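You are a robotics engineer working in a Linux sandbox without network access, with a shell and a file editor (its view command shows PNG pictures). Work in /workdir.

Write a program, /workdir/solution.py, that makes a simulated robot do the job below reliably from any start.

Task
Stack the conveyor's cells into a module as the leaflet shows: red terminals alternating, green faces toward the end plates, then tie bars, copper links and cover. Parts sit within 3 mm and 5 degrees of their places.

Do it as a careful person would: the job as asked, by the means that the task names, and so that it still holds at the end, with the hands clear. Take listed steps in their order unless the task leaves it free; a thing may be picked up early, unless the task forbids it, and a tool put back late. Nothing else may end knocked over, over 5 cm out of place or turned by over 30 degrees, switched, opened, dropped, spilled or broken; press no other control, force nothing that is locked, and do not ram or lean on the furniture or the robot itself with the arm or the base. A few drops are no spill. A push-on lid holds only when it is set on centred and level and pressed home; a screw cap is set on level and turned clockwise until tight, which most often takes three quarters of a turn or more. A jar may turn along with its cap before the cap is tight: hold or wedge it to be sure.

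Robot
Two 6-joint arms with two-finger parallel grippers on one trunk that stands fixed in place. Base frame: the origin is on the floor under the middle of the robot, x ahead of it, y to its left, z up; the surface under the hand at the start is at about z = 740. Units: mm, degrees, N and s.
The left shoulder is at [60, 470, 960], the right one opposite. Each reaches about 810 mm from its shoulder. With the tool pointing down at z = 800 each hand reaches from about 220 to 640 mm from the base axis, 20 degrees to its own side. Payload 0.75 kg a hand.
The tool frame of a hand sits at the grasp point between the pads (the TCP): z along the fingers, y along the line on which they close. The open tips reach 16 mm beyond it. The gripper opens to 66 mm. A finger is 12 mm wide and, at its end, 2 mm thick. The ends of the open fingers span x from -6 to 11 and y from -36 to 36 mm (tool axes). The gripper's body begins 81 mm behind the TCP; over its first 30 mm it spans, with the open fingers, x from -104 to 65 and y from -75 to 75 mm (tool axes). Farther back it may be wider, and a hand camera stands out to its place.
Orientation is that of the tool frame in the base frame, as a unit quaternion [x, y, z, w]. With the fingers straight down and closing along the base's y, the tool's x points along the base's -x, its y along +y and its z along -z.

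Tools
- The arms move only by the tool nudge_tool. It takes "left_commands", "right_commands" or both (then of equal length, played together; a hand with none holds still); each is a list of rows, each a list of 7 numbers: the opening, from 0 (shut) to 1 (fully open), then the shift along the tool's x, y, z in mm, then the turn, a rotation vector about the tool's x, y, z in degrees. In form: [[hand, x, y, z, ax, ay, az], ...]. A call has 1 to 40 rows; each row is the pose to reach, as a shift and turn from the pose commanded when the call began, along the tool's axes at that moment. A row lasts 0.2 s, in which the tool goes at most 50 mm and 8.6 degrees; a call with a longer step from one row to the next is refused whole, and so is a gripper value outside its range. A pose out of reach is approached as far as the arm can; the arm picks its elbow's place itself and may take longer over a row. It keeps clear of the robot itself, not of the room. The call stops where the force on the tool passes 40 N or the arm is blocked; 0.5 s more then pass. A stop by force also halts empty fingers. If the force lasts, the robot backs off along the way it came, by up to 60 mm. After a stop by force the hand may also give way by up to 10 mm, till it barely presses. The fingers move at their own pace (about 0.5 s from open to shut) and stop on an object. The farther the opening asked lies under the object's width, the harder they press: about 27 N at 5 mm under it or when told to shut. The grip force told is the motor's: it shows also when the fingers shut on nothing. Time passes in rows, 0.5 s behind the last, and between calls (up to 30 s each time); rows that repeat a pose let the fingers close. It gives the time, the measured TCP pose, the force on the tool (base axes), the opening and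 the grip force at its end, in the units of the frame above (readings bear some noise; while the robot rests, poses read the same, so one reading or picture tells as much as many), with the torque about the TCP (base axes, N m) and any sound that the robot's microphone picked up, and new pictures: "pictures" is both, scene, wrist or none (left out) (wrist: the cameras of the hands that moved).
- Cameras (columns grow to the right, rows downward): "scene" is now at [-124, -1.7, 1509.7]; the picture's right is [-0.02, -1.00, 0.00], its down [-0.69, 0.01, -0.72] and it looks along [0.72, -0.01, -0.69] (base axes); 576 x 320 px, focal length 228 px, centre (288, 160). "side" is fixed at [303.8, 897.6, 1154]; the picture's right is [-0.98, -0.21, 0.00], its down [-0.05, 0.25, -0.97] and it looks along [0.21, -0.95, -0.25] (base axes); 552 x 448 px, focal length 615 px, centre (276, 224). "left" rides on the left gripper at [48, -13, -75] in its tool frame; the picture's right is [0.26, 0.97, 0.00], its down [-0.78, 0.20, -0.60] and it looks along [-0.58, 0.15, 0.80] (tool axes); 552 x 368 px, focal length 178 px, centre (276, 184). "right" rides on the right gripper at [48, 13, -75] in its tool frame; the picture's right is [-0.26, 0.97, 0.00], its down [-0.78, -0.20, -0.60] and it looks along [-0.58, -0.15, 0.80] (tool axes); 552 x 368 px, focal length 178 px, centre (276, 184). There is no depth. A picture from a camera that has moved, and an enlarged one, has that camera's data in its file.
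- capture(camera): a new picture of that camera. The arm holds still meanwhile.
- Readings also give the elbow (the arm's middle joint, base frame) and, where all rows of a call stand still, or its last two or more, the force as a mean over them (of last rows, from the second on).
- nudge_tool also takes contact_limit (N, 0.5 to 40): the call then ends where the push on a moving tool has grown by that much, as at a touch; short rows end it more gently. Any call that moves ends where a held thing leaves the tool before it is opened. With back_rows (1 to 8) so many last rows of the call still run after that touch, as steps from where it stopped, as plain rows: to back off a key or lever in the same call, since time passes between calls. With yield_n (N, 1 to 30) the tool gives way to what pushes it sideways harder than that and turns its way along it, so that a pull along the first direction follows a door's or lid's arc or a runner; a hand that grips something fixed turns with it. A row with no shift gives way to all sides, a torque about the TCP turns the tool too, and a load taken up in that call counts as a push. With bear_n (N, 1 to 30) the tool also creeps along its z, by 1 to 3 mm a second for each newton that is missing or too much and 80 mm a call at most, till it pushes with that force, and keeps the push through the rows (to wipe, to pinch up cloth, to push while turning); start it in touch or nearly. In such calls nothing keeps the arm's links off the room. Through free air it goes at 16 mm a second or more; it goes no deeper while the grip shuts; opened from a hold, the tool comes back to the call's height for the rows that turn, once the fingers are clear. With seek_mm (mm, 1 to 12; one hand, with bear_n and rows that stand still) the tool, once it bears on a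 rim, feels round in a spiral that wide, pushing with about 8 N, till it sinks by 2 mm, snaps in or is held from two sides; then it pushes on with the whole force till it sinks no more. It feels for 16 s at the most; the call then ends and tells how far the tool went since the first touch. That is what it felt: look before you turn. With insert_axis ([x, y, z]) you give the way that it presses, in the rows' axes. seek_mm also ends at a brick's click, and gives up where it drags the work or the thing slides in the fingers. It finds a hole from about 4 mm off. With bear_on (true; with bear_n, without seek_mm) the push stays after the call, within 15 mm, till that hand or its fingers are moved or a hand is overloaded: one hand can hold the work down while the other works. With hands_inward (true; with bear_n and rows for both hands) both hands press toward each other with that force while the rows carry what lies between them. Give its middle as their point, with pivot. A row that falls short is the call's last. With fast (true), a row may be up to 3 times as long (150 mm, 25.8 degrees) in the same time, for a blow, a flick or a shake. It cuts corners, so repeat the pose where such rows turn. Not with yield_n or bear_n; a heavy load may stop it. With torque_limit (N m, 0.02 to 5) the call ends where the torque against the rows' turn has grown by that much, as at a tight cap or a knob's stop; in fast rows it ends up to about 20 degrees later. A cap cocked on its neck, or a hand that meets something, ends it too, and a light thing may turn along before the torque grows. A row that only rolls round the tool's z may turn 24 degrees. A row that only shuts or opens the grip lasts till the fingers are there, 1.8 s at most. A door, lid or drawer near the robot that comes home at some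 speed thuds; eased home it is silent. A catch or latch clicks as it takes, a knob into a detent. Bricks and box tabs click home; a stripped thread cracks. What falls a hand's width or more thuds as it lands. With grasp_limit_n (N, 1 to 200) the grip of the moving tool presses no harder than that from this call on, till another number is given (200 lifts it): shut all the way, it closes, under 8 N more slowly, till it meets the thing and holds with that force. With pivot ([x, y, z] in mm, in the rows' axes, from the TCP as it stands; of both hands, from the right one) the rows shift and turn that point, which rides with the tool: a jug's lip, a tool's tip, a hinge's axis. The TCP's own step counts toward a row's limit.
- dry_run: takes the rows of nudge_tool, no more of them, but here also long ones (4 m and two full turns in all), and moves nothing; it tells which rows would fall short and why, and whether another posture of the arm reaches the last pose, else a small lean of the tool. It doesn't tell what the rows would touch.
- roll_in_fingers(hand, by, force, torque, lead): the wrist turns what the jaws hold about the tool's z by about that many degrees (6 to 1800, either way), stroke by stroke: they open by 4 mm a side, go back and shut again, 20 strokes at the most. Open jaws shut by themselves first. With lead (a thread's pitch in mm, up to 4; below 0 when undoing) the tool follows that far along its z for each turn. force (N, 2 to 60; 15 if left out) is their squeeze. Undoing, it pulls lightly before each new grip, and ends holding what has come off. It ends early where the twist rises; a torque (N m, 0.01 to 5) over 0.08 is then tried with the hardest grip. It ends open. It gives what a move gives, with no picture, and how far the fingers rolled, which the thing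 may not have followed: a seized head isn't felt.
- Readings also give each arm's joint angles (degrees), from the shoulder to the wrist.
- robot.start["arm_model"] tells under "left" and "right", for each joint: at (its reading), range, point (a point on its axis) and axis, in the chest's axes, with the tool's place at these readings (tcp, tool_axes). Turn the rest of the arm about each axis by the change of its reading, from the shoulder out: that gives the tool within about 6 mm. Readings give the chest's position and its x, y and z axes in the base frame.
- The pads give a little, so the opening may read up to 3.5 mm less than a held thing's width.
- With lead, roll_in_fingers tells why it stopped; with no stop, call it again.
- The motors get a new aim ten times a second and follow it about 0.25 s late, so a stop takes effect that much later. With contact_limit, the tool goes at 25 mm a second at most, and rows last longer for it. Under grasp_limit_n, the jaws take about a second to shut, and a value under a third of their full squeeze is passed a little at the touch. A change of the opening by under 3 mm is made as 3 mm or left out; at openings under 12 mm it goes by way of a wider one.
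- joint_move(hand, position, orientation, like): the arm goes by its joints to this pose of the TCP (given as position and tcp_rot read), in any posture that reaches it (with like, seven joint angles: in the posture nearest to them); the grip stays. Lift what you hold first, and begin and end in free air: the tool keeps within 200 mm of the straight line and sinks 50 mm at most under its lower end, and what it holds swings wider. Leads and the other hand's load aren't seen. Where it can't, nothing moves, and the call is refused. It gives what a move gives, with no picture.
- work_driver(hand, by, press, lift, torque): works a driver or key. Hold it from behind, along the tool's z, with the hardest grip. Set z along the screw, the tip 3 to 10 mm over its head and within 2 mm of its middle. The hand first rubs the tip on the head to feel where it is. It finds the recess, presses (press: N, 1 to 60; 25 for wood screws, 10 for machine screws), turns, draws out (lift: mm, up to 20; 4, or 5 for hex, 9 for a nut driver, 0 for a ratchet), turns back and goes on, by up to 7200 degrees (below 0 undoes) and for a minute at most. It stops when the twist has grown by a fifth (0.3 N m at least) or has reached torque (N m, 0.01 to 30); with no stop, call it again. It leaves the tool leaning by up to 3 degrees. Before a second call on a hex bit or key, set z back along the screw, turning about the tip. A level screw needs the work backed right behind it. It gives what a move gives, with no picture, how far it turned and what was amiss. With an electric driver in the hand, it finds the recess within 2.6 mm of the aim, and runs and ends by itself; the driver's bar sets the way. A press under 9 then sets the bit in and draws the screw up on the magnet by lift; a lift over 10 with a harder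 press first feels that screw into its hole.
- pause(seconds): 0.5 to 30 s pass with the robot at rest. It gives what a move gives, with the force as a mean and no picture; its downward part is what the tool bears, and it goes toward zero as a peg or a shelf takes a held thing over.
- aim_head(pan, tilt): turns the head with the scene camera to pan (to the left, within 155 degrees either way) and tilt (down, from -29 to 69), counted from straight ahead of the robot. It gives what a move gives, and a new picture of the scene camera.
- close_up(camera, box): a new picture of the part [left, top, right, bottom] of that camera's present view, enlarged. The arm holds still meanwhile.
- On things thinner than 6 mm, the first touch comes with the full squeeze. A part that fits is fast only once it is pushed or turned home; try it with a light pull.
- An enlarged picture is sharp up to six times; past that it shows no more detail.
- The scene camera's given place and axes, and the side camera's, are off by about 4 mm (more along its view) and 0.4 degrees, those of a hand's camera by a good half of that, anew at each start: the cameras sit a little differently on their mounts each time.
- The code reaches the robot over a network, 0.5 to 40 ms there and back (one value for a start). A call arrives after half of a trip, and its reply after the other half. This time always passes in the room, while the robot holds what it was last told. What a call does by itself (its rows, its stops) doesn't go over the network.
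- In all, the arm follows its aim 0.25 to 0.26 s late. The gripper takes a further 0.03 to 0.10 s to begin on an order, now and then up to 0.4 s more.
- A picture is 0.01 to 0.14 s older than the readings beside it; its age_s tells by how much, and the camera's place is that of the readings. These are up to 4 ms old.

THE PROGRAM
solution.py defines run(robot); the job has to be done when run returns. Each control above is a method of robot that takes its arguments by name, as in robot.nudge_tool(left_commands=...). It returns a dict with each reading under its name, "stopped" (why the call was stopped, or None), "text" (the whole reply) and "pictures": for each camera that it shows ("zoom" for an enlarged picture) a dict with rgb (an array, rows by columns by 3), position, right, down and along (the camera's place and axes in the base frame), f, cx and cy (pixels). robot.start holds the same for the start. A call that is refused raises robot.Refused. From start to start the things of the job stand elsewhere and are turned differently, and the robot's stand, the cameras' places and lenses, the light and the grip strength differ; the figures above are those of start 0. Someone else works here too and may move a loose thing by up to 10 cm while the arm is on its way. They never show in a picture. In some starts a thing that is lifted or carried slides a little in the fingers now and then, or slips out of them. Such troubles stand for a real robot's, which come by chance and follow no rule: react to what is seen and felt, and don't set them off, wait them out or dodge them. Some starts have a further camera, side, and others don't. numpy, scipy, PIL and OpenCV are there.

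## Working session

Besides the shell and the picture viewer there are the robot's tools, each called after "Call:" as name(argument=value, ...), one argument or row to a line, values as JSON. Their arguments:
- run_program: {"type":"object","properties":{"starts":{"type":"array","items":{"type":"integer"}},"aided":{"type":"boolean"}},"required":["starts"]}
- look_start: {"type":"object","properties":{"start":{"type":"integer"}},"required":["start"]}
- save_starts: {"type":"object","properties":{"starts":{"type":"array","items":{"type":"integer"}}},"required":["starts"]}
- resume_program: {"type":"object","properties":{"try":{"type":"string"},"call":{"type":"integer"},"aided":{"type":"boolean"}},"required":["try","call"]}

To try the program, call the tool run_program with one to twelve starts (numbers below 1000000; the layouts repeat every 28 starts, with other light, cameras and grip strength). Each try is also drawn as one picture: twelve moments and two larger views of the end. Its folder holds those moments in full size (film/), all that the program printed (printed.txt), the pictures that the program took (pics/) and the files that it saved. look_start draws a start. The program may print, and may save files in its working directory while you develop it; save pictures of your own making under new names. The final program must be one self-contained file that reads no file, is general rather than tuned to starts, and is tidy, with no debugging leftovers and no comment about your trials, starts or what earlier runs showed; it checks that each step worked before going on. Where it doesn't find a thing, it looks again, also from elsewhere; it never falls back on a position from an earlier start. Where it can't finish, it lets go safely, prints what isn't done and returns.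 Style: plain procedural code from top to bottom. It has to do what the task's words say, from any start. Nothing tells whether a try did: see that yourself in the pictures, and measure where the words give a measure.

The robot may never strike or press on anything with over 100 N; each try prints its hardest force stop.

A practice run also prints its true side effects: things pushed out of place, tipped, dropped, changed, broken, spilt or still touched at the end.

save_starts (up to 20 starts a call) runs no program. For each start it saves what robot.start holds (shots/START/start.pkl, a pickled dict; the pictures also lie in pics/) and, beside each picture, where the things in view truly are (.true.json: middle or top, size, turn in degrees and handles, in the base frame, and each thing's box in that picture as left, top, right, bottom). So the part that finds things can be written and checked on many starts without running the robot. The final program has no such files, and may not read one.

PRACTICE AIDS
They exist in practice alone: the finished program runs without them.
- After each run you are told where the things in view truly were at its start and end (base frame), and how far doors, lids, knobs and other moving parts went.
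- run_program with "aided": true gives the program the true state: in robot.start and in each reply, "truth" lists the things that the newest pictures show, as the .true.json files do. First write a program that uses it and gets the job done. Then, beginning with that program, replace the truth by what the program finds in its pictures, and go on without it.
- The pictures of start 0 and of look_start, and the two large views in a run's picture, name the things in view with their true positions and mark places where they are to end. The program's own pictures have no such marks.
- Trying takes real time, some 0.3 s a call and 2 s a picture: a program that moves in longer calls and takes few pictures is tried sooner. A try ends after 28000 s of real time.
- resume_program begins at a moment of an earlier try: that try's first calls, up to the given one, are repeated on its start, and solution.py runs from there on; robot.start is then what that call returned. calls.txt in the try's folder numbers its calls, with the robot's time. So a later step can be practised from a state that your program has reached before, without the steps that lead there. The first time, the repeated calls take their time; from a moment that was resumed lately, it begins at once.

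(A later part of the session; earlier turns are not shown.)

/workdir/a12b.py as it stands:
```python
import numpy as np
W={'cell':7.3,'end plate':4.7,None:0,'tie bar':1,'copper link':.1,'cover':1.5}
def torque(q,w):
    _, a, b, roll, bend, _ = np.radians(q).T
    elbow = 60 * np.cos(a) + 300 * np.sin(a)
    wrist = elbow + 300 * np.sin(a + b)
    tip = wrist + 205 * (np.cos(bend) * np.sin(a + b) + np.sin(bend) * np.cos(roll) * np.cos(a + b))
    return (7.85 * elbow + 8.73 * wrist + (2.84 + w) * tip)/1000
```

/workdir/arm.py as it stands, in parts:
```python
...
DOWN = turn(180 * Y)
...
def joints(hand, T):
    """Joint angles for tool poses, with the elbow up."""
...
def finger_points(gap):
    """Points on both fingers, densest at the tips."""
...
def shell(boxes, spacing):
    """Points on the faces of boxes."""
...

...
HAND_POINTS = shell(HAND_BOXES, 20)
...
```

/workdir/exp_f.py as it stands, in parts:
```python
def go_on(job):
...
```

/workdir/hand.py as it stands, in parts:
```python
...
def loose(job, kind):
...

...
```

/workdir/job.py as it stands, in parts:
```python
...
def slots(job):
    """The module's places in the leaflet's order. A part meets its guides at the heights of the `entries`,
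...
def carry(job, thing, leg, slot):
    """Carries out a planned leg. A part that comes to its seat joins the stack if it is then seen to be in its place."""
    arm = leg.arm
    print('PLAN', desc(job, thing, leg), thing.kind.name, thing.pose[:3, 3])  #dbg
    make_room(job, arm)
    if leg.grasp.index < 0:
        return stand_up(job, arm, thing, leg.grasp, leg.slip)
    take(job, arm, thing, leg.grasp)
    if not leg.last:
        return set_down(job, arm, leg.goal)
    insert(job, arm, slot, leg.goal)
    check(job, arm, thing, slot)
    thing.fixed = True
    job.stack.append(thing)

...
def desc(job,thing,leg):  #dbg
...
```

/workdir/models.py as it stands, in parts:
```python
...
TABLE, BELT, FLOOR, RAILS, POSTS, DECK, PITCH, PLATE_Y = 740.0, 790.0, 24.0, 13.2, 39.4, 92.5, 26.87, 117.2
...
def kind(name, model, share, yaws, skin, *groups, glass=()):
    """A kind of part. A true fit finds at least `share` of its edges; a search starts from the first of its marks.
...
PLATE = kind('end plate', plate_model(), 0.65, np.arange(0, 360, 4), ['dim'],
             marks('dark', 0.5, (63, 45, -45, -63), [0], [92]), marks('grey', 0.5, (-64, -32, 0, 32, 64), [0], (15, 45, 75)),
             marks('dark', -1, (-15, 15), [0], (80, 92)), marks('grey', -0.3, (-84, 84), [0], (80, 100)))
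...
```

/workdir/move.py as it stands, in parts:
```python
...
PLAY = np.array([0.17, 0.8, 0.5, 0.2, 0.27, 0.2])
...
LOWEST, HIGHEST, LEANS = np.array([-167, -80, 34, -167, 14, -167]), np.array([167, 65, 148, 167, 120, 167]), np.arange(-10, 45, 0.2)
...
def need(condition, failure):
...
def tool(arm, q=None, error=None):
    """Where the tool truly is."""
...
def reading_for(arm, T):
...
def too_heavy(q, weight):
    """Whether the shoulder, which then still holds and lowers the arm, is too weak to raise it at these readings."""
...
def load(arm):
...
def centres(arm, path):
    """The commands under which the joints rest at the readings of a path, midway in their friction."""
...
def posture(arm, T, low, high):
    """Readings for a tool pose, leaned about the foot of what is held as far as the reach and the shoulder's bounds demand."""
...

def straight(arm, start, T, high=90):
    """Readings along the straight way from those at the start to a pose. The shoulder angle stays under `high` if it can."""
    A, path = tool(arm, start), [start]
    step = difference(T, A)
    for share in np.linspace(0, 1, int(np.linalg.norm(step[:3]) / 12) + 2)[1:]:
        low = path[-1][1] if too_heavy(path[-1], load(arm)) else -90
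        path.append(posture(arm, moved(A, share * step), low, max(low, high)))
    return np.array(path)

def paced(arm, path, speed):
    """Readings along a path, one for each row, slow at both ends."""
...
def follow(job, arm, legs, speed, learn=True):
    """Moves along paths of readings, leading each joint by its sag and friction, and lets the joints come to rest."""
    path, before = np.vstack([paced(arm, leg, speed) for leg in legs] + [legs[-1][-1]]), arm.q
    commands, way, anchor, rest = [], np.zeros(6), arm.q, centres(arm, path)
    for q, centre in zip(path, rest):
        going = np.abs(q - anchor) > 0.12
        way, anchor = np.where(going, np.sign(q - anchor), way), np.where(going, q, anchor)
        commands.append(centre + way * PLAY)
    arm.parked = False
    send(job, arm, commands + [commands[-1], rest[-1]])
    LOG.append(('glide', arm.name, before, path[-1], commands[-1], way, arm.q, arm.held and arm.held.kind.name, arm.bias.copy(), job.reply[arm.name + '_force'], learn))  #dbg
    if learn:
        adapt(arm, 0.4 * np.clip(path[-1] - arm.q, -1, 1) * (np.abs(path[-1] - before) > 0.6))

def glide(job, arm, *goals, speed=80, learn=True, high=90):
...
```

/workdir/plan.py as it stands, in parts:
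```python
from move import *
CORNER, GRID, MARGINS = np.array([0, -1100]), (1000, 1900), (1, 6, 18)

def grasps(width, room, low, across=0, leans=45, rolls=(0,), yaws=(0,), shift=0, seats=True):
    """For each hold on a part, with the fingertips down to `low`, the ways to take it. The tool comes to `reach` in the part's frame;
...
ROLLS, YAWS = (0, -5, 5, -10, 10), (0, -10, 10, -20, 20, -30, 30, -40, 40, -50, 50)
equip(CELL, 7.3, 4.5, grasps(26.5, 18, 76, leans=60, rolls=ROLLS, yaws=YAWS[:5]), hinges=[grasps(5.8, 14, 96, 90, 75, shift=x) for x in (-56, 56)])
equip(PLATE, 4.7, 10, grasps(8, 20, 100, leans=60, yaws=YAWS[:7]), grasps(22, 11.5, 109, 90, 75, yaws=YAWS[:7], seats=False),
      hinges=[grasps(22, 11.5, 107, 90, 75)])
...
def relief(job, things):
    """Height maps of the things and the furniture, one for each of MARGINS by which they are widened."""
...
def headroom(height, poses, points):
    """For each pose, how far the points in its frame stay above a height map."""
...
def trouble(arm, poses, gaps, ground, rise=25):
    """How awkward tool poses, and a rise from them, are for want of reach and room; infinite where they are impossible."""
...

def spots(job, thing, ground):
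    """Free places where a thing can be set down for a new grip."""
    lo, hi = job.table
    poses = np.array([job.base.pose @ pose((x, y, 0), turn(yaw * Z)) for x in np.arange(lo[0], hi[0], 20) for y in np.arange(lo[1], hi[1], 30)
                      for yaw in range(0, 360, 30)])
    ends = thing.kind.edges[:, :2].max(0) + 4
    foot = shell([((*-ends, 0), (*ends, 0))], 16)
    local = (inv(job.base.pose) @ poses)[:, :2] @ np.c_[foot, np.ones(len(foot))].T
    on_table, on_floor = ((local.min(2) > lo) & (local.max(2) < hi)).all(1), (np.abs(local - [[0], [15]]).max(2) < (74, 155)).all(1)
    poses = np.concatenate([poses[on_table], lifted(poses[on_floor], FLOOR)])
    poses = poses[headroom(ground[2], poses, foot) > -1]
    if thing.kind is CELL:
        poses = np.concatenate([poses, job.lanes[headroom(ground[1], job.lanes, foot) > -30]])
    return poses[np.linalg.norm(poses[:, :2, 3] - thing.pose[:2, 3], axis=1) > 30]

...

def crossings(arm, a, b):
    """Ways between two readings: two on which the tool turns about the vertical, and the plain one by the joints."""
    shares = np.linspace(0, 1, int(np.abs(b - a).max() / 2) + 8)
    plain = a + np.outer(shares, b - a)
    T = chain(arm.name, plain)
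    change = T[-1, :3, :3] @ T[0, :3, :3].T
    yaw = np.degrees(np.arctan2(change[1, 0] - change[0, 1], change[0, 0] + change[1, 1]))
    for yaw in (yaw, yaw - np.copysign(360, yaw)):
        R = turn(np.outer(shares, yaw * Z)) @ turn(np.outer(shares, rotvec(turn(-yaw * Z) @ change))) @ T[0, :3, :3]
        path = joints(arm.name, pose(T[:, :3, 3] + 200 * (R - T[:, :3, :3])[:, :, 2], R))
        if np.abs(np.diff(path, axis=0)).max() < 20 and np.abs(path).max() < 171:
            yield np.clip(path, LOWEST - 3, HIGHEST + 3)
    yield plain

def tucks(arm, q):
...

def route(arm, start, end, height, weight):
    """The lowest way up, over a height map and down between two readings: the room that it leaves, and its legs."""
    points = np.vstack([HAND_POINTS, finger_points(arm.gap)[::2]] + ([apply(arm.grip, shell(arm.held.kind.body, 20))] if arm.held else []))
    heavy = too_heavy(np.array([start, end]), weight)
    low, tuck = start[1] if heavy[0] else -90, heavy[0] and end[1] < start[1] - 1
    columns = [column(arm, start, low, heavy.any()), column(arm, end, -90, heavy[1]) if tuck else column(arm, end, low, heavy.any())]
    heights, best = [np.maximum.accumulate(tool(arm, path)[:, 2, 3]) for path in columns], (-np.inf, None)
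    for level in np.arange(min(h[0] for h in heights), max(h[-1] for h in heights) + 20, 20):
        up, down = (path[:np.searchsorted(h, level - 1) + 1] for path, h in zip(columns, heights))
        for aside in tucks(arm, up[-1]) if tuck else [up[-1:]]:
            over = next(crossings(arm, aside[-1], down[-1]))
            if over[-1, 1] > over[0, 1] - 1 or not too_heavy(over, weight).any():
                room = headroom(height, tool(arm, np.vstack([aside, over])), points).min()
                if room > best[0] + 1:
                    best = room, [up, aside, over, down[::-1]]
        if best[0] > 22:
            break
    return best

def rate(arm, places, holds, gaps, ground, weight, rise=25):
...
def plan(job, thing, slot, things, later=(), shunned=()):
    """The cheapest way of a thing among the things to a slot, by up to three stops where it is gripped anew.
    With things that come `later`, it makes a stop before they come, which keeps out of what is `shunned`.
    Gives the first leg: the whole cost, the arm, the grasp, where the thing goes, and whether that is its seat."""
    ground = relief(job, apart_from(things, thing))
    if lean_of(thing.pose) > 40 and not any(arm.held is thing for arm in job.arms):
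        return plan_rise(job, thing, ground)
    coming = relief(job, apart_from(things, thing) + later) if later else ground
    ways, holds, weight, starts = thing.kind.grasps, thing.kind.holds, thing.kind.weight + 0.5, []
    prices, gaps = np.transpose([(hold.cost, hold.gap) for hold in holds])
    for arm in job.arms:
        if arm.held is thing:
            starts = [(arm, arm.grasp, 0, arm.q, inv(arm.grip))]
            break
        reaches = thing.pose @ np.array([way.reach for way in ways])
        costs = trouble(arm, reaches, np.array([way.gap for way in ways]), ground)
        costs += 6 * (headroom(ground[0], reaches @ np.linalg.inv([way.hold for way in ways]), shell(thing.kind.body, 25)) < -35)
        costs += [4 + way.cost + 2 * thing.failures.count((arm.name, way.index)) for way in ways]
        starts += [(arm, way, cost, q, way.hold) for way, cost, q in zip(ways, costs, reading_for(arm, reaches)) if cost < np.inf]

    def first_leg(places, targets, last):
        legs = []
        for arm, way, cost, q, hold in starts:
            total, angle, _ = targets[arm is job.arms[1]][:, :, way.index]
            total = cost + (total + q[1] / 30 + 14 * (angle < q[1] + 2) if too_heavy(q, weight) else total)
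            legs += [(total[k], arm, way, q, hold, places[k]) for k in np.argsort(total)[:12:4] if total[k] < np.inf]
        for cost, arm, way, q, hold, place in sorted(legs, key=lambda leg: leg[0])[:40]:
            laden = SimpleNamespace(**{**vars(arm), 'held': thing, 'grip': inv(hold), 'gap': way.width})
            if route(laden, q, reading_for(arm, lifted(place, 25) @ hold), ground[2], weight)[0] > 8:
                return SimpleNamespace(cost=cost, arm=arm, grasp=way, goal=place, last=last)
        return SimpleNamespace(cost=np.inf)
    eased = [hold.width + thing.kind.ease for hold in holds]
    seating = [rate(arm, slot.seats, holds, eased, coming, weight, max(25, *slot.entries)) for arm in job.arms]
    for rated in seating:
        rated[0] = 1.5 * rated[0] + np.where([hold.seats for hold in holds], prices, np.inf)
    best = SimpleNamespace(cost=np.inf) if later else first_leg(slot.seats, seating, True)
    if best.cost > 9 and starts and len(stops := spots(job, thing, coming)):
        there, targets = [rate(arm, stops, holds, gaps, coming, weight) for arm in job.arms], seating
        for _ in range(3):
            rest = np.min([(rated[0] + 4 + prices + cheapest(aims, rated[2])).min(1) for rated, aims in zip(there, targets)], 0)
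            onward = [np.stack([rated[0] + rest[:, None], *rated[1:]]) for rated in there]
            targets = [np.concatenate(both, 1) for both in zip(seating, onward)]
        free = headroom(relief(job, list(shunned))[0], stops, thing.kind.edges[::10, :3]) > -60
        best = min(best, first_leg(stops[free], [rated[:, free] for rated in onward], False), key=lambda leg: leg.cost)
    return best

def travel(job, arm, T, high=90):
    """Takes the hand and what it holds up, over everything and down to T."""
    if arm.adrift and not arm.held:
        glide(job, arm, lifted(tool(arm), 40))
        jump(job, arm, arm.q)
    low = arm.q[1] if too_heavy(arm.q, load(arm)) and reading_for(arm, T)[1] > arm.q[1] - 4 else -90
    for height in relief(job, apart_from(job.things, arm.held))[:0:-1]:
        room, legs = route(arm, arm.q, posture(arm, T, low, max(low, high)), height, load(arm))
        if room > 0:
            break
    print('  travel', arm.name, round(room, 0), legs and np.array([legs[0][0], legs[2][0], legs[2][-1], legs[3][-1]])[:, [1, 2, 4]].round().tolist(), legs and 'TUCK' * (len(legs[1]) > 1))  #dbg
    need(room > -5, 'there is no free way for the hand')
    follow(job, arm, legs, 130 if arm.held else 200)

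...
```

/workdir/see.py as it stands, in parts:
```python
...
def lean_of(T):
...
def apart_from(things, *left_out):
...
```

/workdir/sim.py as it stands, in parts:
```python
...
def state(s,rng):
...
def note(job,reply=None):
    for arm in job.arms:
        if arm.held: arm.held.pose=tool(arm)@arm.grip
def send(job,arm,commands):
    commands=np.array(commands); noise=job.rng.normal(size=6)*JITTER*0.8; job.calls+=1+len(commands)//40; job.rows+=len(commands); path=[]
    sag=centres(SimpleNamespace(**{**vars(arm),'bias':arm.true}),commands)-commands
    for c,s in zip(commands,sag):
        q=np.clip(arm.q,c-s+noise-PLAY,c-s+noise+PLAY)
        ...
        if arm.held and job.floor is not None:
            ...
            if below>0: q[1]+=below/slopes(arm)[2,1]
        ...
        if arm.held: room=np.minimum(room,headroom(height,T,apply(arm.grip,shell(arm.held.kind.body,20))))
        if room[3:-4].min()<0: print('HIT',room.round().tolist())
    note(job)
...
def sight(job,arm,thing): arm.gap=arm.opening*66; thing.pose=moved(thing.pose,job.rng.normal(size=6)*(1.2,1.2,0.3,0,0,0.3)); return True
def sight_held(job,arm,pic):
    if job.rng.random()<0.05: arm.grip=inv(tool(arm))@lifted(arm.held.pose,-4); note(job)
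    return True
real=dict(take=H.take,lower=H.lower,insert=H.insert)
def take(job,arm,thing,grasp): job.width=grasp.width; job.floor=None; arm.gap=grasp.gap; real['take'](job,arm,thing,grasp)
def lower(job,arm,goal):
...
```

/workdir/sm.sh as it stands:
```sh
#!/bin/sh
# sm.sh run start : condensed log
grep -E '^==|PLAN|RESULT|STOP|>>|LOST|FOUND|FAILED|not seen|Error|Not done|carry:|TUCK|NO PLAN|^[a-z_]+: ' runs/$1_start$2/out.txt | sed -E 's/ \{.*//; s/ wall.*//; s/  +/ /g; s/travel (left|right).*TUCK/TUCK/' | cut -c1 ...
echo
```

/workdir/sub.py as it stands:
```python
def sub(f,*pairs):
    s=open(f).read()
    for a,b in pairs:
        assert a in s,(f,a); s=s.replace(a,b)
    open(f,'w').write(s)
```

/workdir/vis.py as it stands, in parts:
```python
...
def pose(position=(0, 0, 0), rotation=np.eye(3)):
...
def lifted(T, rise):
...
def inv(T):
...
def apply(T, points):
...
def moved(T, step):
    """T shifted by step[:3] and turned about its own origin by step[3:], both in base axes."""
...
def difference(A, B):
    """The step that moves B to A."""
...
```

```bash
cd /workdir
python3 - <<'E'
from sub import sub
sub('move.py',
('''def straight(arm, start, T, high=90):
    """Readings along the straight way from those at the start to a pose. The shoulder angle stays under `high` if it can."""
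    A, path = tool(arm, start), [start]
    step = difference(T, A)
    for share in np.linspace(0, 1, int(np.linalg.norm(step[:3]) / 12) + 2)[1:]:
        low = path[-1][1] if too_heavy(path[-1], load(arm)) else -90
        path.append(posture(arm, moved(A, share * step), low, max(low, high)))
    return np.array(path)
''','''def through(arm, start, poses, highs):
    """Readings from those at the start through tool poses. At each, the shoulder angle stays under its high if it can."""
    path = [start]
    for T, high in zip(poses, highs):
        low = path[-1][1] if too_heavy(path[-1], load(arm)) else -90
        path.append(posture(arm, T, low, max(low, high)))
    return np.array(path)

def straight(arm, start, T, high):
    A = tool(arm, start)
    step = difference(T, A)
    shares = np.linspace(0, 1, int(np.linalg.norm(step[:3]) / 12) + 2)[1:]
    return through(arm, start, [moved(A, share * step) for share in shares], [high] * len(shares))
'''),
('''    """Moves along paths of readings, leading each joint by its sag and friction, and lets the joints come to rest."""
    path, before = np.vstack([paced(arm, leg, speed) for leg in legs] + [legs[-1][-1]]), arm.q
    commands, way, anchor, rest = [], np.zeros(6), arm.q, centres(arm, path)
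    for q, centre in zip(path, rest):
        going = np.abs(q - anchor) > 0.12
        way, anchor = np.where(going, np.sign(q - anchor), way), np.where(going, q, anchor)
        commands.append(centre + way * PLAY)
''','''    """Moves along paths of readings, leading each joint by its sag and friction, and lets the joints come to rest.
    Till the last path, a shoulder that is heavily laden is braced against sinking."""
    rows, before = [paced(arm, leg, speed) for leg in legs], arm.q
    path = np.vstack([*rows, legs[-1][-1]])
    braced = too_heavy(path, load(arm) + 1) & (np.arange(len(path)) < len(path) - len(rows[-1]) - 1) & (load(arm) > 0)
    commands, way, anchor, rest = [], np.zeros(6), arm.q, centres(arm, path)
    for q, centre, brace in zip(path, rest, braced):
        going = np.abs(q - anchor) > 0.12
        way, anchor = np.where(going, np.sign(q - anchor), way), np.where(going, q, anchor)
        if brace:
            way[1] = 0 if going[1] and way[1] > 0 else -2
        commands.append(centre + way * PLAY)
'''))
sub('plan.py',
('CORNER, GRID, MARGINS = np.array([0, -1100]), (1000, 1900), (1, 6, 18)','CORNER, GRID, MARGINS, CLEARANCE = np.array([0, -1100]), (1000, 1900), (1, 6, 18), 26'),
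('grasps(22, 11.5, 109, 90, 75, yaws=YAWS[:7], seats=False)','grasps(22, 11.5, 109, 90, 75, yaws=YAWS[:5], seats=False)'),
('''def crossings(arm, a, b):
    """Ways between two readings: two on which the tool turns about the vertical, and the plain one by the joints."""
    shares = np.linspace(0, 1, int(np.abs(b - a).max() / 2) + 8)
    plain = a + np.outer(shares, b - a)
''','''def crossing(arm, a, b, timing):
    """A way between two readings on which the tool turns about the vertical, in the part of the way given by `timing`;
    failing that, the plain one by the joints."""
    shares = np.linspace(0, 1, int(np.abs(b - a).max() / 2) + 8)
    plain, shares = a + np.outer(shares, b - a), np.interp(shares, timing, (0, 1))
'''),
('''            yield np.clip(path, LOWEST - 3, HIGHEST + 3)
    yield plain
''','''            return np.clip(path, LOWEST - 3, HIGHEST + 3)
    return plain
'''),
('''def route(arm, start, end, height, weight):
    """The lowest way up, over a height map and down between two readings: the room that it leaves, and its legs."""
    points = np.vstack([HAND_POINTS, finger_points(arm.gap)[::2]] + ([apply(arm.grip, shell(arm.held.kind.body, 20))] if arm.held else []))
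    heavy = too_heavy(np.array([start, end]), weight)
''','''def bulk(arm):
    """Points on the hand and on what it holds."""
    return np.vstack([HAND_POINTS, finger_points(arm.gap)[::2]] + ([apply(arm.grip, shell(arm.held.kind.body, 20))] if arm.held else []))

def route(arm, start, end, height, weight, timing=(0, 1)):
    """The lowest way up, level over a height map and down between two readings: the room that it leaves, and its legs."""
    points, heavy = bulk(arm), too_heavy(np.array([start, end]), weight)
'''),
("next(crossings(arm, aside[-1], down[-1]))","crossing(arm, aside[-1], down[-1], timing)"),
('''        if best[0] > 22:
            break
    return best
''','''        if best[0] > CLEARANCE - 2:
            break
    return best

def dipped(arm, legs, height):
    """A route let down to the height map on either side of its highest point, so that what slips has not far to fall:
    the room that it leaves, and its legs."""
    flat, ends = np.vstack(legs), np.cumsum([len(leg) for leg in legs])
    poses, over = tool(arm, flat), slice(ends[0], ends[2])
    levels, corners = poses[:, 2, 3], np.array([apply(T @ arm.grip, arm.held.kind.body[0])[:, :2] for T in poses])
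    run = np.r_[0, np.cumsum(np.linalg.norm(np.diff(corners, axis=0), axis=2).max(1))]
    needed = np.r_[levels[0], np.zeros(len(flat) - 2), levels[-1]]
    needed[over] = levels[over] - headroom(height, poses[over], bulk(arm)) + CLEARANCE
    hump = np.minimum(np.maximum.accumulate(needed), np.maximum.accumulate(needed[::-1])[::-1])
    hump = (hump - np.maximum(np.abs(run - run[:, None]) - 10, 0)).max(1)
    crest = np.where(np.arange(len(flat)) <= needed.argmax(), needed.argmax(), -1)
    poses = pose(np.outer(np.minimum(hump - levels, 0), Z)) @ poses
    path = through(arm, flat[0], poses[1:], np.where(too_heavy(flat, load(arm) + 1), flat[:, 1], 90)[crest[1:]])
    sound = np.abs(np.diff(path, axis=0)).max() < 20 and np.abs(path[-1] - flat[-1]).max() < 2
    return headroom(height, tool(arm, path[over]), bulk(arm)).min() if sound else -np.inf, np.split(path, ends[:-1])

def hazard(job, arm, room, legs):
    """How risky a laden route is, by its want of room and by how far the load would fall, the more so near the table's edge."""
    feet = (tool(arm, np.vstack([paced(arm, leg, 100) for leg in legs])) @ arm.grip)[:, :3, 3]
    return np.sum((feet[:, 2] - TABLE) * (1 + exposure(job, feet))) / 100 + 5 * max(CLEARANCE - 6 - room, 0)
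'''),
('''def spots(job, thing, ground):''','''def exposure(job, points):
    """Above 0 for points near the table's front edge, over which a part that topples may fall."""
    return np.maximum(job.table[0, 0] + 90 - apply(inv(job.base.pose), points)[:, 0], 0) / 30

def spots(job, thing, ground):'''),
("for x in np.arange(lo[0], hi[0], 20) for y","for x in np.arange(-179, hi[0], 20) for y"),
('''    for height in relief(job, apart_from(job.things, arm.held))[:0:-1]:
        room, legs = route(arm, arm.q, posture(arm, T, low, max(low, high)), height, load(arm))
        if room > 0:
            break
''','''    end = posture(arm, T, low, max(low, high))
    for height in relief(job, apart_from(job.things, arm.held))[:0:-1]:
        room, legs = route(arm, arm.q, end, height, load(arm))
        if room > 0:
            break
    if legs and arm.held and arm.held.kind.hinges:
        routes = [(room, legs)] + [route(arm, arm.q, end, height, load(arm), timing) for timing in ((0, 0.55), (0.45, 1))]
        routes += [dipped(arm, legs, height) for _, legs in routes if legs]
        print('  routes', [(round(r), round(hazard(job, arm, r, l))) if r > -99 else None for r, l in routes])  #dbg
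        room, legs = min((way for way in routes if way[1]), key=lambda way: hazard(job, arm, *way))
'''),
("follow(job, arm, legs, 130 if arm.held else 200)","follow(job, arm, legs, 110 if arm.held else 200)"),
('''    prices, gaps = np.transpose([(hold.cost, hold.gap) for hold in holds])
    for arm in job.arms:
        if arm.held is thing:
            starts = [(arm, arm.grasp, 0, arm.q, inv(arm.grip))]
            break
''','''    for arm in job.arms:
        if arm.held is thing:
            holds = holds + [SimpleNamespace(**{**vars(arm.grasp), 'hold': inv(arm.grip), 'index': len(holds)})]
            starts = [(arm, holds[-1], 0, arm.q, holds[-1].hold)]
            break
'''),
('''        for cost, arm, way, q, hold, place in sorted(legs, key=lambda leg: leg[0])[:40]:
            laden = SimpleNamespace(**{**vars(arm), 'held': thing, 'grip': inv(hold), 'gap': way.width})
            if route(laden, q, reading_for(arm, lifted(place, 25) @ hold), ground[2], weight)[0] > 8:
                return SimpleNamespace(cost=cost, arm=arm, grasp=way, goal=place, last=last)
        return SimpleNamespace(cost=np.inf)
    eased = [hold.width + thing.kind.ease for hold in holds]
''','''        best = SimpleNamespace(cost=np.inf)
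        for cost, arm, way, q, hold, place in sorted(legs, key=lambda leg: leg[0])[:60]:
            if cost > best.cost - 0.5:
                break
            laden = SimpleNamespace(**{**vars(arm), 'held': thing, 'grip': inv(hold), 'gap': way.width})
            room = route(laden, q, reading_for(arm, lifted(place, 25) @ hold), ground[2], weight)[0]
            if room > 8 and (cost := cost + 0.7 * max(CLEARANCE - 6 - room, 0)) < best.cost:
                best = SimpleNamespace(cost=cost, arm=arm, grasp=way, goal=place, last=last, task=(slot, things, later, shunned))
        return best
    prices, gaps, eased = np.transpose([(hold.cost, hold.gap, hold.width + thing.kind.ease) for hold in holds])
'''),
('''            onward = [np.stack([rated[0] + rest[:, None], *rated[1:]]) for rated in there]
''','''            onward = [np.stack([rated[0] + (rest + exposure(job, stops[:, :3, 3]) ** 2)[:, None], *rated[1:]]) for rated in there]
'''))
sub('job.py',
('''    take(job, arm, thing, leg.grasp)
    if not leg.last:''','''    take(job, arm, thing, leg.grasp)
    if np.abs(difference(arm.grip, inv(leg.grasp.hold))[3:]).max() > 4:
        leg = plan(job, thing, *leg.task)
        need(leg.cost < np.inf, f'there is no way on for the {thing.kind.name} as it lies in the fingers')
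        print('ANEW', desc(job, thing, leg))  #dbg
    if not leg.last:'''))
sub('sim.py',
("def sight_held(job,arm,pic):\n","def sight_held(job,arm,pic):\n    if job.askew is not None: arm.grip=arm.gripped=job.askew; job.askew=None; note(job)\n"),
("def take(job,arm,thing,grasp): job.width","def take(job,arm,thing,grasp): job.askew=inv(grasp.reach) if thing.kind is PLATE and not grasp.seats and job.rng.random()<.7 else None; job.width"),
("        if room[3:-4].min()<0:","        if arm.held and arm.held.kind.hinges: F_=T@arm.grip; print('CARRY',arm.held.kind.name[0],len(F_),'room %.0f'%room[3:-4].min(),'tilt %.0f'%max(map(lean_of,F_)),(F_[::3,2,3]-TABLE).round().astype(int).tolist())\n        if room[3:-4].min()<0:"))
E
python3 lint.py | tail -4; python3 sim.py 8; grep -E 'PLAN|ANEW|routes|CARRY|carry' tmp/sim8.txt | cut -c1-130 | head -60
```

```text
unused []
unused local go_on {'room'}
unused local persistent_id {'s'}
unused local persistent_load {'s'}
** 8 12s 20 legs 28 calls 519 P:r c20 L52xa10 q56H>62H(122,-227,0)
PLAN r c11 L45x q41>45(122,-227,0) end plate [ 642.97 -249.86  740.  ]
  routes [(25, 28), (42, 56), (30, 55), (25, 19), (26, 31), (21, 26)]
CARRY e 43 room 24 tilt 1 [34, 35, 48, 47, 47, 63, 54, 50, 50, 50, 50, 40, 35, 19, 19]
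PLAN r c4 L8 q48>29 end plate [ 578.12 -365.84  740.  ]
  routes [(26, 14), (26, 14), (26, 14), (26, 10), (26, 10), (26, 10)]
CARRY e 17 room 18 tilt 1 [32, 35, 78, 88, 82, 76]
PLAN r c20 L52xa10 q56H>62H(122,-227,0) end plate [653.72 -42.14 740.  ]
  routes [(33, 26), (38, 23), (4, 108), (25, 14), (26, 11), (4, 98)]
CARRY e 26 room 30 tilt 2 [33, 31, 58, 78, 67, 49, 42, 33, 20]
PLAN l c10 L8 q15>48H(-139,103,0) cell [336.27 168.27 790.  ]
  routes [(42, 78), (42, 77), (42, 80), (26, 46), (26, 46), (26, 47)]
CARRY c 29 room 23 tilt 3 [79, 128, 164, 140, 97, 104, 104, 79, 24, 17]
PLAN r c4 L8 q34>39Ht11/72 cell [318.97 -34.97 740.  ]
  routes [(33, 52), (33, 66), (33, 55), (26, 28), (26, 30), (26, 35)]
CARRY c 29 room 15 tilt 10 [28, 51, 89, 89, 90, 120, 148, 105, 58, 52]
PLAN l c10 L8 q24>48H(-139,103,0) cell [408.87 168.55 790.  ]
  routes [(42, 67), (42, 67), (42, 67), (26, 36), (26, 36), (26, 36)]
CARRY c 30 room 26 tilt 3 [81, 130, 167, 143, 100, 106, 107, 89, 39, 19]
PLAN r c4 L8 q34>33t11/82 cell [320.35 -35.14 740.  ]
  routes [(25, 122), (29, 127), (36, 116), (25, 62), (26, 81), (26, 65)]
CARRY c 52 room 20 tilt 11 [37, 60, 71, 63, 64, 80, 89, 89, 108, 146, 157, 172, 163, 151, 140, 91, 54, 54]
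PLAN l c10 L30 q29>56H(-19,73,24) cell [480.28 168.71 790.  ]
  routes [(48, 30), (48, 30), (48, 30), (26, 19), (26, 19), (26, 19)]
CARRY c 23 room 30 tilt 3 [81, 113, 106, 107, 107, 86, 54, 45]
PLAN r c6 L8 q42H>46Ht11/59 cell [438.51 -63.75 764.  ]
  routes [(31, 38), (31, 40), (31, 39), (25, 26), (25, 25), (25, 26)]
CARRY c 29 room 16 tilt 10 [54, 77, 92, 93, 94, 124, 146, 106, 58, 52]
PLAN l c10 L30 q14>56H(-19,73,24) cell [337.   334.49 790.  ]
  routes [(39, 64), (38, 80), (27, 97), (26, 50), (26, 68), (26, 63)]
CARRY c 34 room 26 tilt 5 [80, 97, 99, 100, 100, 100, 107, 103, 99, 75, 44, 44]
PLAN r c6 L8 q42H>50Ht11/50 cell [439.78 -64.46 764.  ]
  routes [(29, 37), (30, 38), (27, 38), (24, 32), (26, 33), (24, 33)]
CARRY c 30 room 20 tilt 10 [54, 103, 131, 148, 148, 158, 155, 130, 74, 56]
PLAN l c10 L8 q11>48H(-139,103,0) cell [408.95 334.62 790.  ]
  routes [(35, 41), (35, 41), (35, 41), (26, 34), (26, 34), (26, 34)]
CARRY c 32 room 23 tilt 1 [84, 95, 95, 95, 95, 102, 102, 101, 74, 24, 18]
PLAN r c6 L0 q38H>50Ht11/51 cell [318.73 -35.11 740.  ]
  routes [(30, 50), (30, 58), (45, 65), (26, 38), (26, 45), (26, 44)]
CARRY c 29 room 24 tilt 9 [37, 89, 113, 150, 150, 150, 153, 109, 59, 53]
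PLAN l c10 L15 q34>43H(-139,103,0) cell [552.57 334.76 790.  ]
  routes [(26, 86), (26, 85), (26, 86), (26, 55), (26, 55), (26, 54)]
CARRY c 40 room 28 tilt 2 [87, 142, 183, 188, 188, 176, 130, 107, 107, 107, 103, 59, 21, 21]
PLAN r c4 L8 q34>50Ht11/51 cell [319.6  -33.92 740.  ]
  routes [(47, 136), (48, 160), (46, 109), (26, 82), (26, 84), (26, 84)]
CARRY c 53 room 18 tilt 9 [39, 88, 103, 103, 103, 103, 103, 103, 103, 143, 160, 160, 159, 157, 156, 111, 60, 53]
PLAN l c9 L30 q42H>56Ht11/46 cell [553.43 169.11 790.  ]
  routes [(31, 99), (34, 132), (46, 88), (25, 61), (24, 82), (26, 59)]
CARRY c 58 room 22 tilt 13 [81, 107, 107, 107, 107, 107, 106, 110, 112, 113, 114, 114, 116, 116, 117, 128, 152, 98, 54, 54]
PLAN l c5 L23 q30>51Ht11/52 cell [480.3  334.69 790.  ]
  routes [(25, 38), (25, 41), (25, 39), (25, 30), (25, 32), (25, 31)]
CARRY c 31 room 22 tilt 12 [80, 97, 98, 106, 107, 108, 108, 148, 121, 81, 81]
PLAN r c6 L23 q28>44H end plate [ 578.98 -366.23  740.  ]
  routes [(41, 57), (41, 57), (26, 57), (26, 44), (26, 44), (26, 45)]
CARRY e 36 room 20 tilt 4 [33, 71, 91, 137, 163, 160, 160, 168, 168, 156, 99, 80]
PLAN r c4 L8 q27>46 tie bar [ 419.02 -446.66  740.  ]
PLAN r c4 L8 q31>37 tie bar [ 453.54 -455.07  740.  ]
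PLAN r c8 L23 q37>49 copper link [ 293.84 -149.59  740.  ]
PLAN r c7 L8 q21>48 copper link [ 301.16 -285.6   740.  ]
PLAN r c8 L30 q22>35 copper link [ 369.77 -320.14  740.  ]
PLAN r c6 L8 q23>41 copper link [ 344.58 -385.36  740.  ]
```

```bash
cd /workdir && python3 - <<'E'
from sub import sub
sub('plan.py',
('''def dipped(arm, legs, height):
    """A route let down to the height map on either side of its highest point, so that what slips has not far to fall:
    the room that it leaves, and its legs."""
''','''def dipped(arm, legs, height, close):
    """A route let down to the height map on either side of its highest point, so that what slips has not far to fall:
    the room that it leaves, and its legs. At its ends, where it is slow, the `close` map counts."""
'''),
('''    needed = np.r_[levels[0], np.zeros(len(flat) - 2), levels[-1]]
    needed[over] = levels[over] - headroom(height, poses[over], bulk(arm)) + CLEARANCE
''','''    slow = np.minimum(run[over] - run[over][0], run[over][-1] - run[over]) < 14

    def room(poses):
        return np.where(slow, headroom(close, poses[over], bulk(arm)), headroom(height, poses[over], bulk(arm)))
    needed = np.r_[levels[0], np.zeros(len(flat) - 2), levels[-1]]
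    needed[over] = levels[over] - room(poses) + CLEARANCE
'''),
("return headroom(height, tool(arm, path[over]), bulk(arm)).min() if sound","return room(tool(arm, path)).min() if sound"),
('''    end = posture(arm, T, low, max(low, high))
    for height in relief(job, apart_from(job.things, arm.held))[:0:-1]:
''','''    end, ground = posture(arm, T, low, max(low, high)), relief(job, apart_from(job.things, arm.held))
    for height in ground[:0:-1]:
'''),
("dipped(arm, legs, height) for","dipped(arm, legs, height, ground[1]) for"))
E
(python3 sim.py 19 23 10 4 > tmp/s1.txt 2>&1 &) ; python3 sim.py 8 13 12 7 6; sleep 3; cat tmp/s1.txt; grep -E 'PLAN|ANEW|CARRY|carry' tmp/sim19.txt | cut -c1-110 | head -36
```

```text
** 8 12s 20 legs 28 calls 548 P:r c20 L52xa10 q56H>62H(122,-227,0)
** 13 29s 20 legs 26 calls 512 P:r c28 L60xa10 q56H>60(106,-522,0)
** 12 15s 7 legs 15 calls 239 P:r c20 L52a20 q52H>55(-17,-477,0) | <C:r c6 L15 q43H>53Ht11/45> NO PLAN cell [599.35  18.83 790.  ] | <C:r c6 L15 q43H>53Ht11/45> Not done, as these parts are missing: cell, cell, 
** 7 20s 20 legs 30 calls 558 P:l c24 L45a20 q47H>53H(-138,-103,0) | <P:l c24 L45a20 q47H>53H(-138,-103,0)> HIT [3.0, 15.0, 35.0, -0.0, 19.0, 27.0, 26.0, 28.0
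** 6 13s 20 legs 25 calls 511 P:r c36 L60xa10 q49H>42(-96,-453,0)
** 19 19s 20 legs 31 calls 564 P:r c26 L52a20 q59H>62H(141,-44,0)
** 23 26s 20 legs 32 calls 613 P:r c20 L45a10 q56H>60H(201,-145,0)
** 10 17s 20 legs 28 calls 557 
** 4 31s 20 legs 26 calls 498 P:l c43 L53xa10 q51H>42(-139,19,0) | <P:l c43 L53xa10 q51H>42(-139,19,0)> carry: there is no way on for the end plate as it  | P:l c40 L45xa10 q53H>41(-139,19,0)
PLAN r c12 L37x q44H>48H(143,-164,0) end plate [ 693.17 -329.96  740.  ]
CARRY e 15 room 33 tilt 2 [39, 38, 36, 35, 21]
PLAN r c5 L15 q44>36 end plate [ 640.7  -395.53  740.  ]
CARRY e 29 room 22 tilt 2 [38, 62, 90, 90, 90, 91, 90, 91, 86, 78]
PLAN r c26 L52a20 q59H>62H(141,-44,0) end plate [ 697.06 -120.19  740.  ]
CARRY e 20 room 35 tilt 4 [29, 55, 47, 37, 36, 36, 29]
PLAN r c11 L30 q44H>49H(-19,14,24) cell [372.16  73.72 790.  ]
CARRY c 34 room 26 tilt 4 [80, 101, 98, 102, 102, 103, 95, 94, 94, 69, 43, 43]
PLAN r c4 L8 q31>29t11/90 cell [ 475.52 -217.36  764.  ]
CARRY c 50 room 24 tilt 11 [56, 67, 69, 70, 71, 88, 120, 150, 169, 182, 181, 179, 176, 157, 117, 63, 57]
PLAN l c11 L15 q36H>44H(-126,305,50) cell [444.26  74.59 790.  ]
CARRY c 40 room 6 tilt 4 [80, 106, 105, 105, 105, 105, 129, 159, 177, 179, 167, 108, 69, 69]
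PLAN r c8 L23a5 q46H>52Ht11/49 cell [370.65  74.56 790.  ]
CARRY c 29 room 23 tilt 10 [83, 98, 97, 97, 100, 97, 77, 78, 60, 54]
PLAN l c11 L8 q11>29(-126,305,50) cell [371.04 238.78 790.  ]
CARRY c 18 room 8 tilt 1 [86, 97, 96, 97, 89, 71]
PLAN r c9 L23a5 q46H>56Ht11/42 cell [371.1   74.24 790.  ]
CARRY c 28 room 20 tilt 10 [81, 101, 102, 103, 105, 101, 80, 81, 55, 55]
PLAN l c12 L37 q19>58H(-140,73,0) cell [441.89 239.42 790.  ]
CARRY c 35 room 24 tilt 3 [84, 94, 134, 167, 164, 118, 104, 105, 98, 72, 25, 18]
PLAN r c4 L8 q30>46Ht11/59 cell [ 357.16 -157.88  740.  ]
CARRY c 28 room 19 tilt 10 [29, 74, 88, 89, 89, 68, 74, 75, 53, 53]
PLAN l c13 L37 q43H>58H(-140,73,0) cell [586.19 241.48 790.  ]
CARRY c 41 room 25 tilt 5 [78, 135, 178, 182, 188, 189, 188, 176, 129, 107, 100, 73, 25, 19]
PLAN r c4 L8 q30>39Ht11/72 cell [ 357.6  -156.95  740.  ]
CARRY c 29 room 19 tilt 10 [33, 92, 119, 155, 154, 142, 127, 93, 62, 56]
PLAN l c16 L30 q43H>61H(-160,73,0) cell [515.6   75.32 790.  ]
CARRY c 27 room 25 tilt 6 [82, 107, 107, 107, 108, 98, 68, 35, 20]
PLAN r c4 L8 q22>42Ht11/66 cell [ 337.81 -157.31  740.  ]
CARRY c 56 room 19 tilt 10 [34, 85, 108, 146, 146, 146, 146, 146, 146, 146, 146, 157, 162, 160, 161, 153, 120,
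PLAN l c17 L37a11 q48H>58H(-140,73,0) cell [587.62  76.14 790.  ]
CARRY c 31 room 26 tilt 4 [84, 98, 98, 98, 123, 155, 141, 112, 62, 21, 21]
PLAN r c4 L8 q30>46Ht11/58 cell [ 358.27 -157.48  740.  ]
CARRY c 31 room 18 tilt 10 [34, 93, 121, 154, 154, 159, 156, 137, 90, 54, 54]
PLAN l c12 L37 q30>58H(-140,73,0) cell [513.64 240.4  790.  ]
CARRY c 36 room 25 tilt 4 [84, 95, 102, 103, 103, 114, 156, 158, 120, 91, 39, 19]
```

```bash
cd /workdir && grep -E 'PLAN|ANEW|prepare' tmp/sim12.txt | cut -c1-100; grep -B4 HIT tmp/sim7.txt | cut -c1-250; ./sm.sh 031 12 120 | sed -n 2,11p
```

```text
PLAN r c10 L37x q35>33(-17,-507,0) end plate [ 665.08 -398.58  740.  ]
PLAN r c4 L8 q49>30 end plate [ 488.21 -794.96  740.  ]
  prepare end plate 21.2 19.6
PLAN r c20 L52a20 q52H>55(-17,-477,0) end plate [ 671.53 -150.75  740.  ]
  prepare end plate 4.4 None
  prepare tie bar 4.4 None
  prepare tie bar 4.4 None
  prepare copper link 5.3 None
  prepare copper link 4.4 None
  prepare copper link 4.4 None
  prepare copper link 6.4 None
  prepare copper link 11.0 11.0
  prepare copper link 4.4 None
  prepare copper link 4.4 None
  prepare cover inf inf
PLAN r c6 L23 q39H>47Ht11/60 cell [384.19  17.93 790.  ]
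PLAN r c11 L30 q46H>53H(21,33,24) cell [455.5   18.11 790.  ]
PLAN r c5 L8a5 q33>37t11/76 cell [ 524.68 -258.14  764.  ]
PLAN l c10 L8 q19>33H(-122,357,50) cell [385.08 184.25 790.  ]
PLAN r c8 L23a5 q46H>51Ht11/52 cell [382.97  67.81 790.  ]
PLAN l c10 L8 q29>42H(-122,357,50) cell [456.64 184.67 790.  ]
PLAN r c8 L23a5 q46H>54Ht11/46 cell [382.6   70.13 790.  ]
PLAN r c18 L52a10 q49H>52H(162,-147,0) cell [526.99  18.28 790.  ]
PLAN r c11 L23a11 q47H>58Ht11/39 cell [ 667.03 -435.37  740.  ]
PLAN l c19 L30a11 q44H>49H(-50,473,50) cell [600.14 185.24 790.  ]
PLAN l c10 L8 q29>41H(-123,307,50) cell [454.81 185.29 790.  ]
PLAN r c6 L15 q43H>53Ht11/45 cell [382.89  19.42 790.  ]
NO PLAN cell [599.35  18.83 790.  ]
  gap 8 0 [ 0.94 -0.06 -0.27 -0.15 -0.31  0.01]
  routes [(25, 73), (30, 73), (22, 73), (24, 51), (25, 50), (22, 51)]
  travel left 25.0 [[47.0, 64.0, 27.0], [47.0, 47.0, 48.0], [49.0, 43.0, 51.0], [51.0, 56.0, 36.0]] 
CARRY e 38 room -0 tilt 8 [13, 61, 86, 106, 146, 156, 174, 176, 153, 115, 79, 24, 17]
HIT [3.0, 15.0, 35.0, -0.0, 19.0, 27.0, 26.0, 28.0, 80.0, 96.0, 94.0, 76.0, 86.0, 34.0, 35.0, 27.0, 33.0, 39.0, 56.0, 61.0, 48.0, 48.0, 36.0, 43.0, 89.0, 125.0, 122.0, 113.0, 109.0, 90.0, 76.0, 56.0, 37.0, 23.0, 16.0, 16.0, 16.0, 16.0]
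start 0:
seen 9: {view_from: the viewpoint is out of reach} {view_from: the viewpoint is out of reach}
s0 38: r c10 L37x q34>9(-112,-418,0); r c4 L8 q16>29; R 0.92 [-0.56 -0.55 0.31];
s1 87: r c16 L60a10 q55H>58(-11,-477,0);
p 104: r c6 L23 q38H>45Ht11/62; R 0.91 [ 0.39 -0.36 0.12];
s2 134: r c11 L30 q45H>48H(7,33,24); r c4 L8 q33>35t11/77; R 0.85 [-0.66 -0.46 0.21];
s3 178: l c9 L8 q18>40H(-122,307,50); r c6 L23 q39H>49Ht11/54; R 0.88 [ 0.96 -2.27 0.15];
s4 236: l c9 L8 q34>40H(-122,307,50); r c6 L23 q39H>52Ht11/49; R 0.83 [ 0.93 -2.64 0.15];
s5 290: l c16 L30a5 q46H>51H(-122,398,50); l c9 L8 q34>40H(-122,307,50); r c6 L15 q43H>48Ht11/55;
    >> 328 nudge_tool stopped in row 6 (right hand): the held thing left the tool; the commanded pose is now the 
```

```bash
cd /workdir && ./sm.sh 031 12 200 | grep -E '^s[5-9]|^ \{' | cut -c1-260; cat > a35.py <<'E'
import sys; sys.argv=sys.argv[:1]+sys.argv[1:]
from sim import *
import sim
s,seed=(sys.argv[1]+':0').split(':')[:2]; job=state(s,np.random.default_rng(int(seed)*100+int(s)))
with contextlib.redirect_stdout(io.StringIO()): J.go_on(job)
slot=job.slots[len(job.stack)]; print([a.error[:6].round(1) for a in job.arms])
R=PL.route
def rt(*a):
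    r=R(*a); print('(%s %.0f q%.0f>%.0f)'%(a[0].name[0],r[0],a[1][1],a[2][1]),end=' '); return r
PL.route=rt
for t in loose(job,slot.kind):
    print(t.pose[:3,3],t.green); leg=PL.plan(job,t,slot,job.things); print(leg.cost)
    g=relief(job,apart_from(job.things,t))
    for arm in job.arms:
        ways=t.kind.grasps; re=t.pose@np.array([w.reach for w in ways]); c=trouble(arm,re,np.array([w.gap for w in ways]),g)
        print(arm.name,(c<np.inf).sum(),[(round(lean_of(w.hold@pose(rotation=DOWN))),w.yaw,round(reading_for(arm,r)[1]),round(k+w.cost)) for w,r,k in zip(ways,re,c) if k<np.inf][:8])
E
python3 a35.py 12
```

```text
s5 290: l c16 L30a5 q46H>51H(-122,398,50); l c9 L8 q34>40H(-122,307,50); r c6 L15 q43H>48Ht11/55;
 {STOP [385.4 19.96 917.45] [ 53.45 42.75 52.57 9.43 73.12 143.99] 0.0} {carry: the part has slipped out of the fingers} {FAILED} {LOST cell [384.06 22.85 822.95]} {FOUND cell [385.07 19.71 790. ] 0.7
s6 378: r c9 L8x q39>31(-171,-508,0); r c15 L52a10 q48H>59H(-111,-478,0); r c4 L8 q25>45Ht11/59; R 0.81 [ 0.71 -1.18 0.05];
s7 456: l c11 L0 q44H>46H(-122,307,50); r c9 L15x q24>33(-132,-418,0); l c30 L45a22 q51H>62H(-173,92,0); r c4 L8 q22>38Ht11/72; R 0.83 [-0.04 -1.94 0.52];
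s8 554: r c7 L8 q49H>54Ht11/44; R 0.73 [-0.37 -1.65 0.57];
s9 591: r c4 L8 q39>36; R 0.94 [ 0.48 -0.73 0.1 ];
[array([-0. ,  0.6,  0.4,  1.2,  1.6, -1.9]), array([-0.3, -0.1, -0.4, -1. , -0.3, -1.2])]
[599.35  18.83 790.  ] False
(r -inf q63>36) (r -inf q62>35) (r -inf q61>36) (r -inf q60>35) (r -inf q63>50) (r -inf q63>51) (r -inf q62>51) (r -inf q62>36) (r -inf q61>50) (r -inf q61>51) (l -inf q57>26) (r -inf q60>53) (r -inf q60>56) (r -inf q62>35) (r -inf q60>35) (l -inf q57>24) (l -inf q57>14) (r -inf q63>36) (l -inf q58>28) (r -inf q61>36) (r -inf q62>51) (r -inf q62>36) (r -inf q60>53) (r -inf q60>56) (l -inf q58>17) (l -inf q58>22) (r -inf q63>50) (r -inf q63>51) (r -inf q61>50) (r -inf q61>51) inf
left 2 [(45, 10, 57, 17), (60, 10, 58, 21)]
right 8 [(60, 10, 63, 21), (60, 10, 61, 24), (53, 10, 62, 20), (45, 20, 60, 21), (60, 10, 63, 8), (60, 10, 61, 10), (52, 10, 62, 10), (45, 20, 60, 14)]
[528.59 184.94 790.  ] True
(l 26 q38>40) 14.524269452657611
left 456 [(45, 20, 56, 20), (38, 20, 55, 14), (38, 20, 51, 16), (30, 20, 51, 11), (30, 10, 52, 10), (30, 20, 47, 14), (23, 20, 53, 10), (23, 10, 52, 6)]
right 0 []
```

```bash
cd /workdir && cat > simall.sh <<'E'
#!/bin/sh
# simall.sh "seeds" "starts"
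A=""; B=""; n=0
for seed in $1; do for s in ${2:-0 1 4 5 6 7 8 9 10 11 12 13 14 15 16 17 18 19 21 22 23 24 25 26}; do n=$((n+1)); if [ $((n%2)) = 0 ]; then A="$A $s:$seed"; else B="$B $s:$seed"; fi; done; done
python3 sim.py $A > tmp/sA.txt 2>&1 & python3 sim.py $B > tmp/sB.txt 2>&1; wait
cat tmp/sA.txt tmp/sB.txt | sort -t' ' -k2 -V > tmp/sAll.txt
E
chmod +x simall.sh; ./simall.sh "1 2"; awk '$4!=20 || /</' tmp/sAll.txt | sed -E 's/ calls [0-9]+//' | cut -c1-330; awk '{n+=$6} END{print NR, n/NR}' tmp/sAll.txt
```

```text
** 4:1 34s 20 legs 28 K:r c21 L8 q35>50(121,-251,0) | P:l c44 L60xa10 q51H>56H(-139,-41,0) | <P:l c44 L60xa10 q51H>56H(-139,-41,0)> carry: there is no way on for the end plate as it  | P:l c42 L60xa10 q51H>56H(-139,-41,0)
** 4:2 35s 20 legs 28 K:l c20 L8 q55>37(-159,139,0) | P:l c55 L53xa20 q50H>43(-139,19,0) | <P:l c55 L53xa20 q50H>43(-139,19,0)> carry: there is no way on for the end plate as it  | P:l c45 L53xa10 q53H>43(-139,19,0) | <P:l c45 L53xa10 q53H>43(-139,19,0)> carry: there is no free way for the hand | P:l c49 L60xa10 q52H>45(-139,19,
** 8:1 14s 20 legs 30 P:r c20 L52xa10 q56H>61H(122,-227,0) | <P:r c20 L52xa10 q56H>61H(122,-227,0)> carry: there is no way on for the end plate as it  | P:r c22 L52xa10 q56H>61H(122,-227,0) | <P:r c22 L52xa10 q56H>61H(122,-227,0)> carry: there is no way on for the end plate as it  | P:r c24 L52xa10 q55H>61H(122,-227,0)
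** 8:2 17s 20 legs 32 <P:r c19 L52xa10 q56H>60H(122,-227,0)> carry: there is no way on for the end plate as it  | P:r c21 L52xa10 q55H>60H(122,-227,0) | <P:r c21 L52xa10 q55H>60H(122,-227,0)> carry: there is no way on for the end plate as it  | P:r c23 L52xa10 q55H>60H(122,-227,0) | <P:r c23 L52xa10 q55H>60H(122,-227,0)> carry: 
** 12:2 14s 7 legs 13 <C:r c8 L15a5 q46H>54Ht11/42> NO PLAN cell [599.35  18.83 790.  ] | <C:r c8 L15a5 q46H>54Ht11/42> Not done, as these parts are missing: cell, cell, 
** 13:2 33s 20 legs 26 P:r c30 L60xa10 q58H>64H(126,-522,0) | <P:r c30 L60xa10 q58H>64H(126,-522,0)> carry: there is no way on for the end plate as it  | <C:l c9 L30 q22>58Ht8/40> HIT [14.0, 25.0, 25.0, 25.0, 25.0, 25.0, 25.0, 25.
** 18:2 13s 9 legs 17 <C:l c10 L37 q41>59Ht11/41> NO PLAN end plate [594.78 -86.16 740.  ] | <C:l c10 L37 q41>59Ht11/41> Not done, as these parts are missing: end plate, t
** 21:1 24s 20 legs 31 P:r c42 L60xa20 q59H>62(61,-511,0) | <P:r c42 L60xa20 q59H>62(61,-511,0)> carry: there is no way on for the end plate as it  | P:r c20 L45 q55H>58H(161,-31,0)
48 29.2292
```

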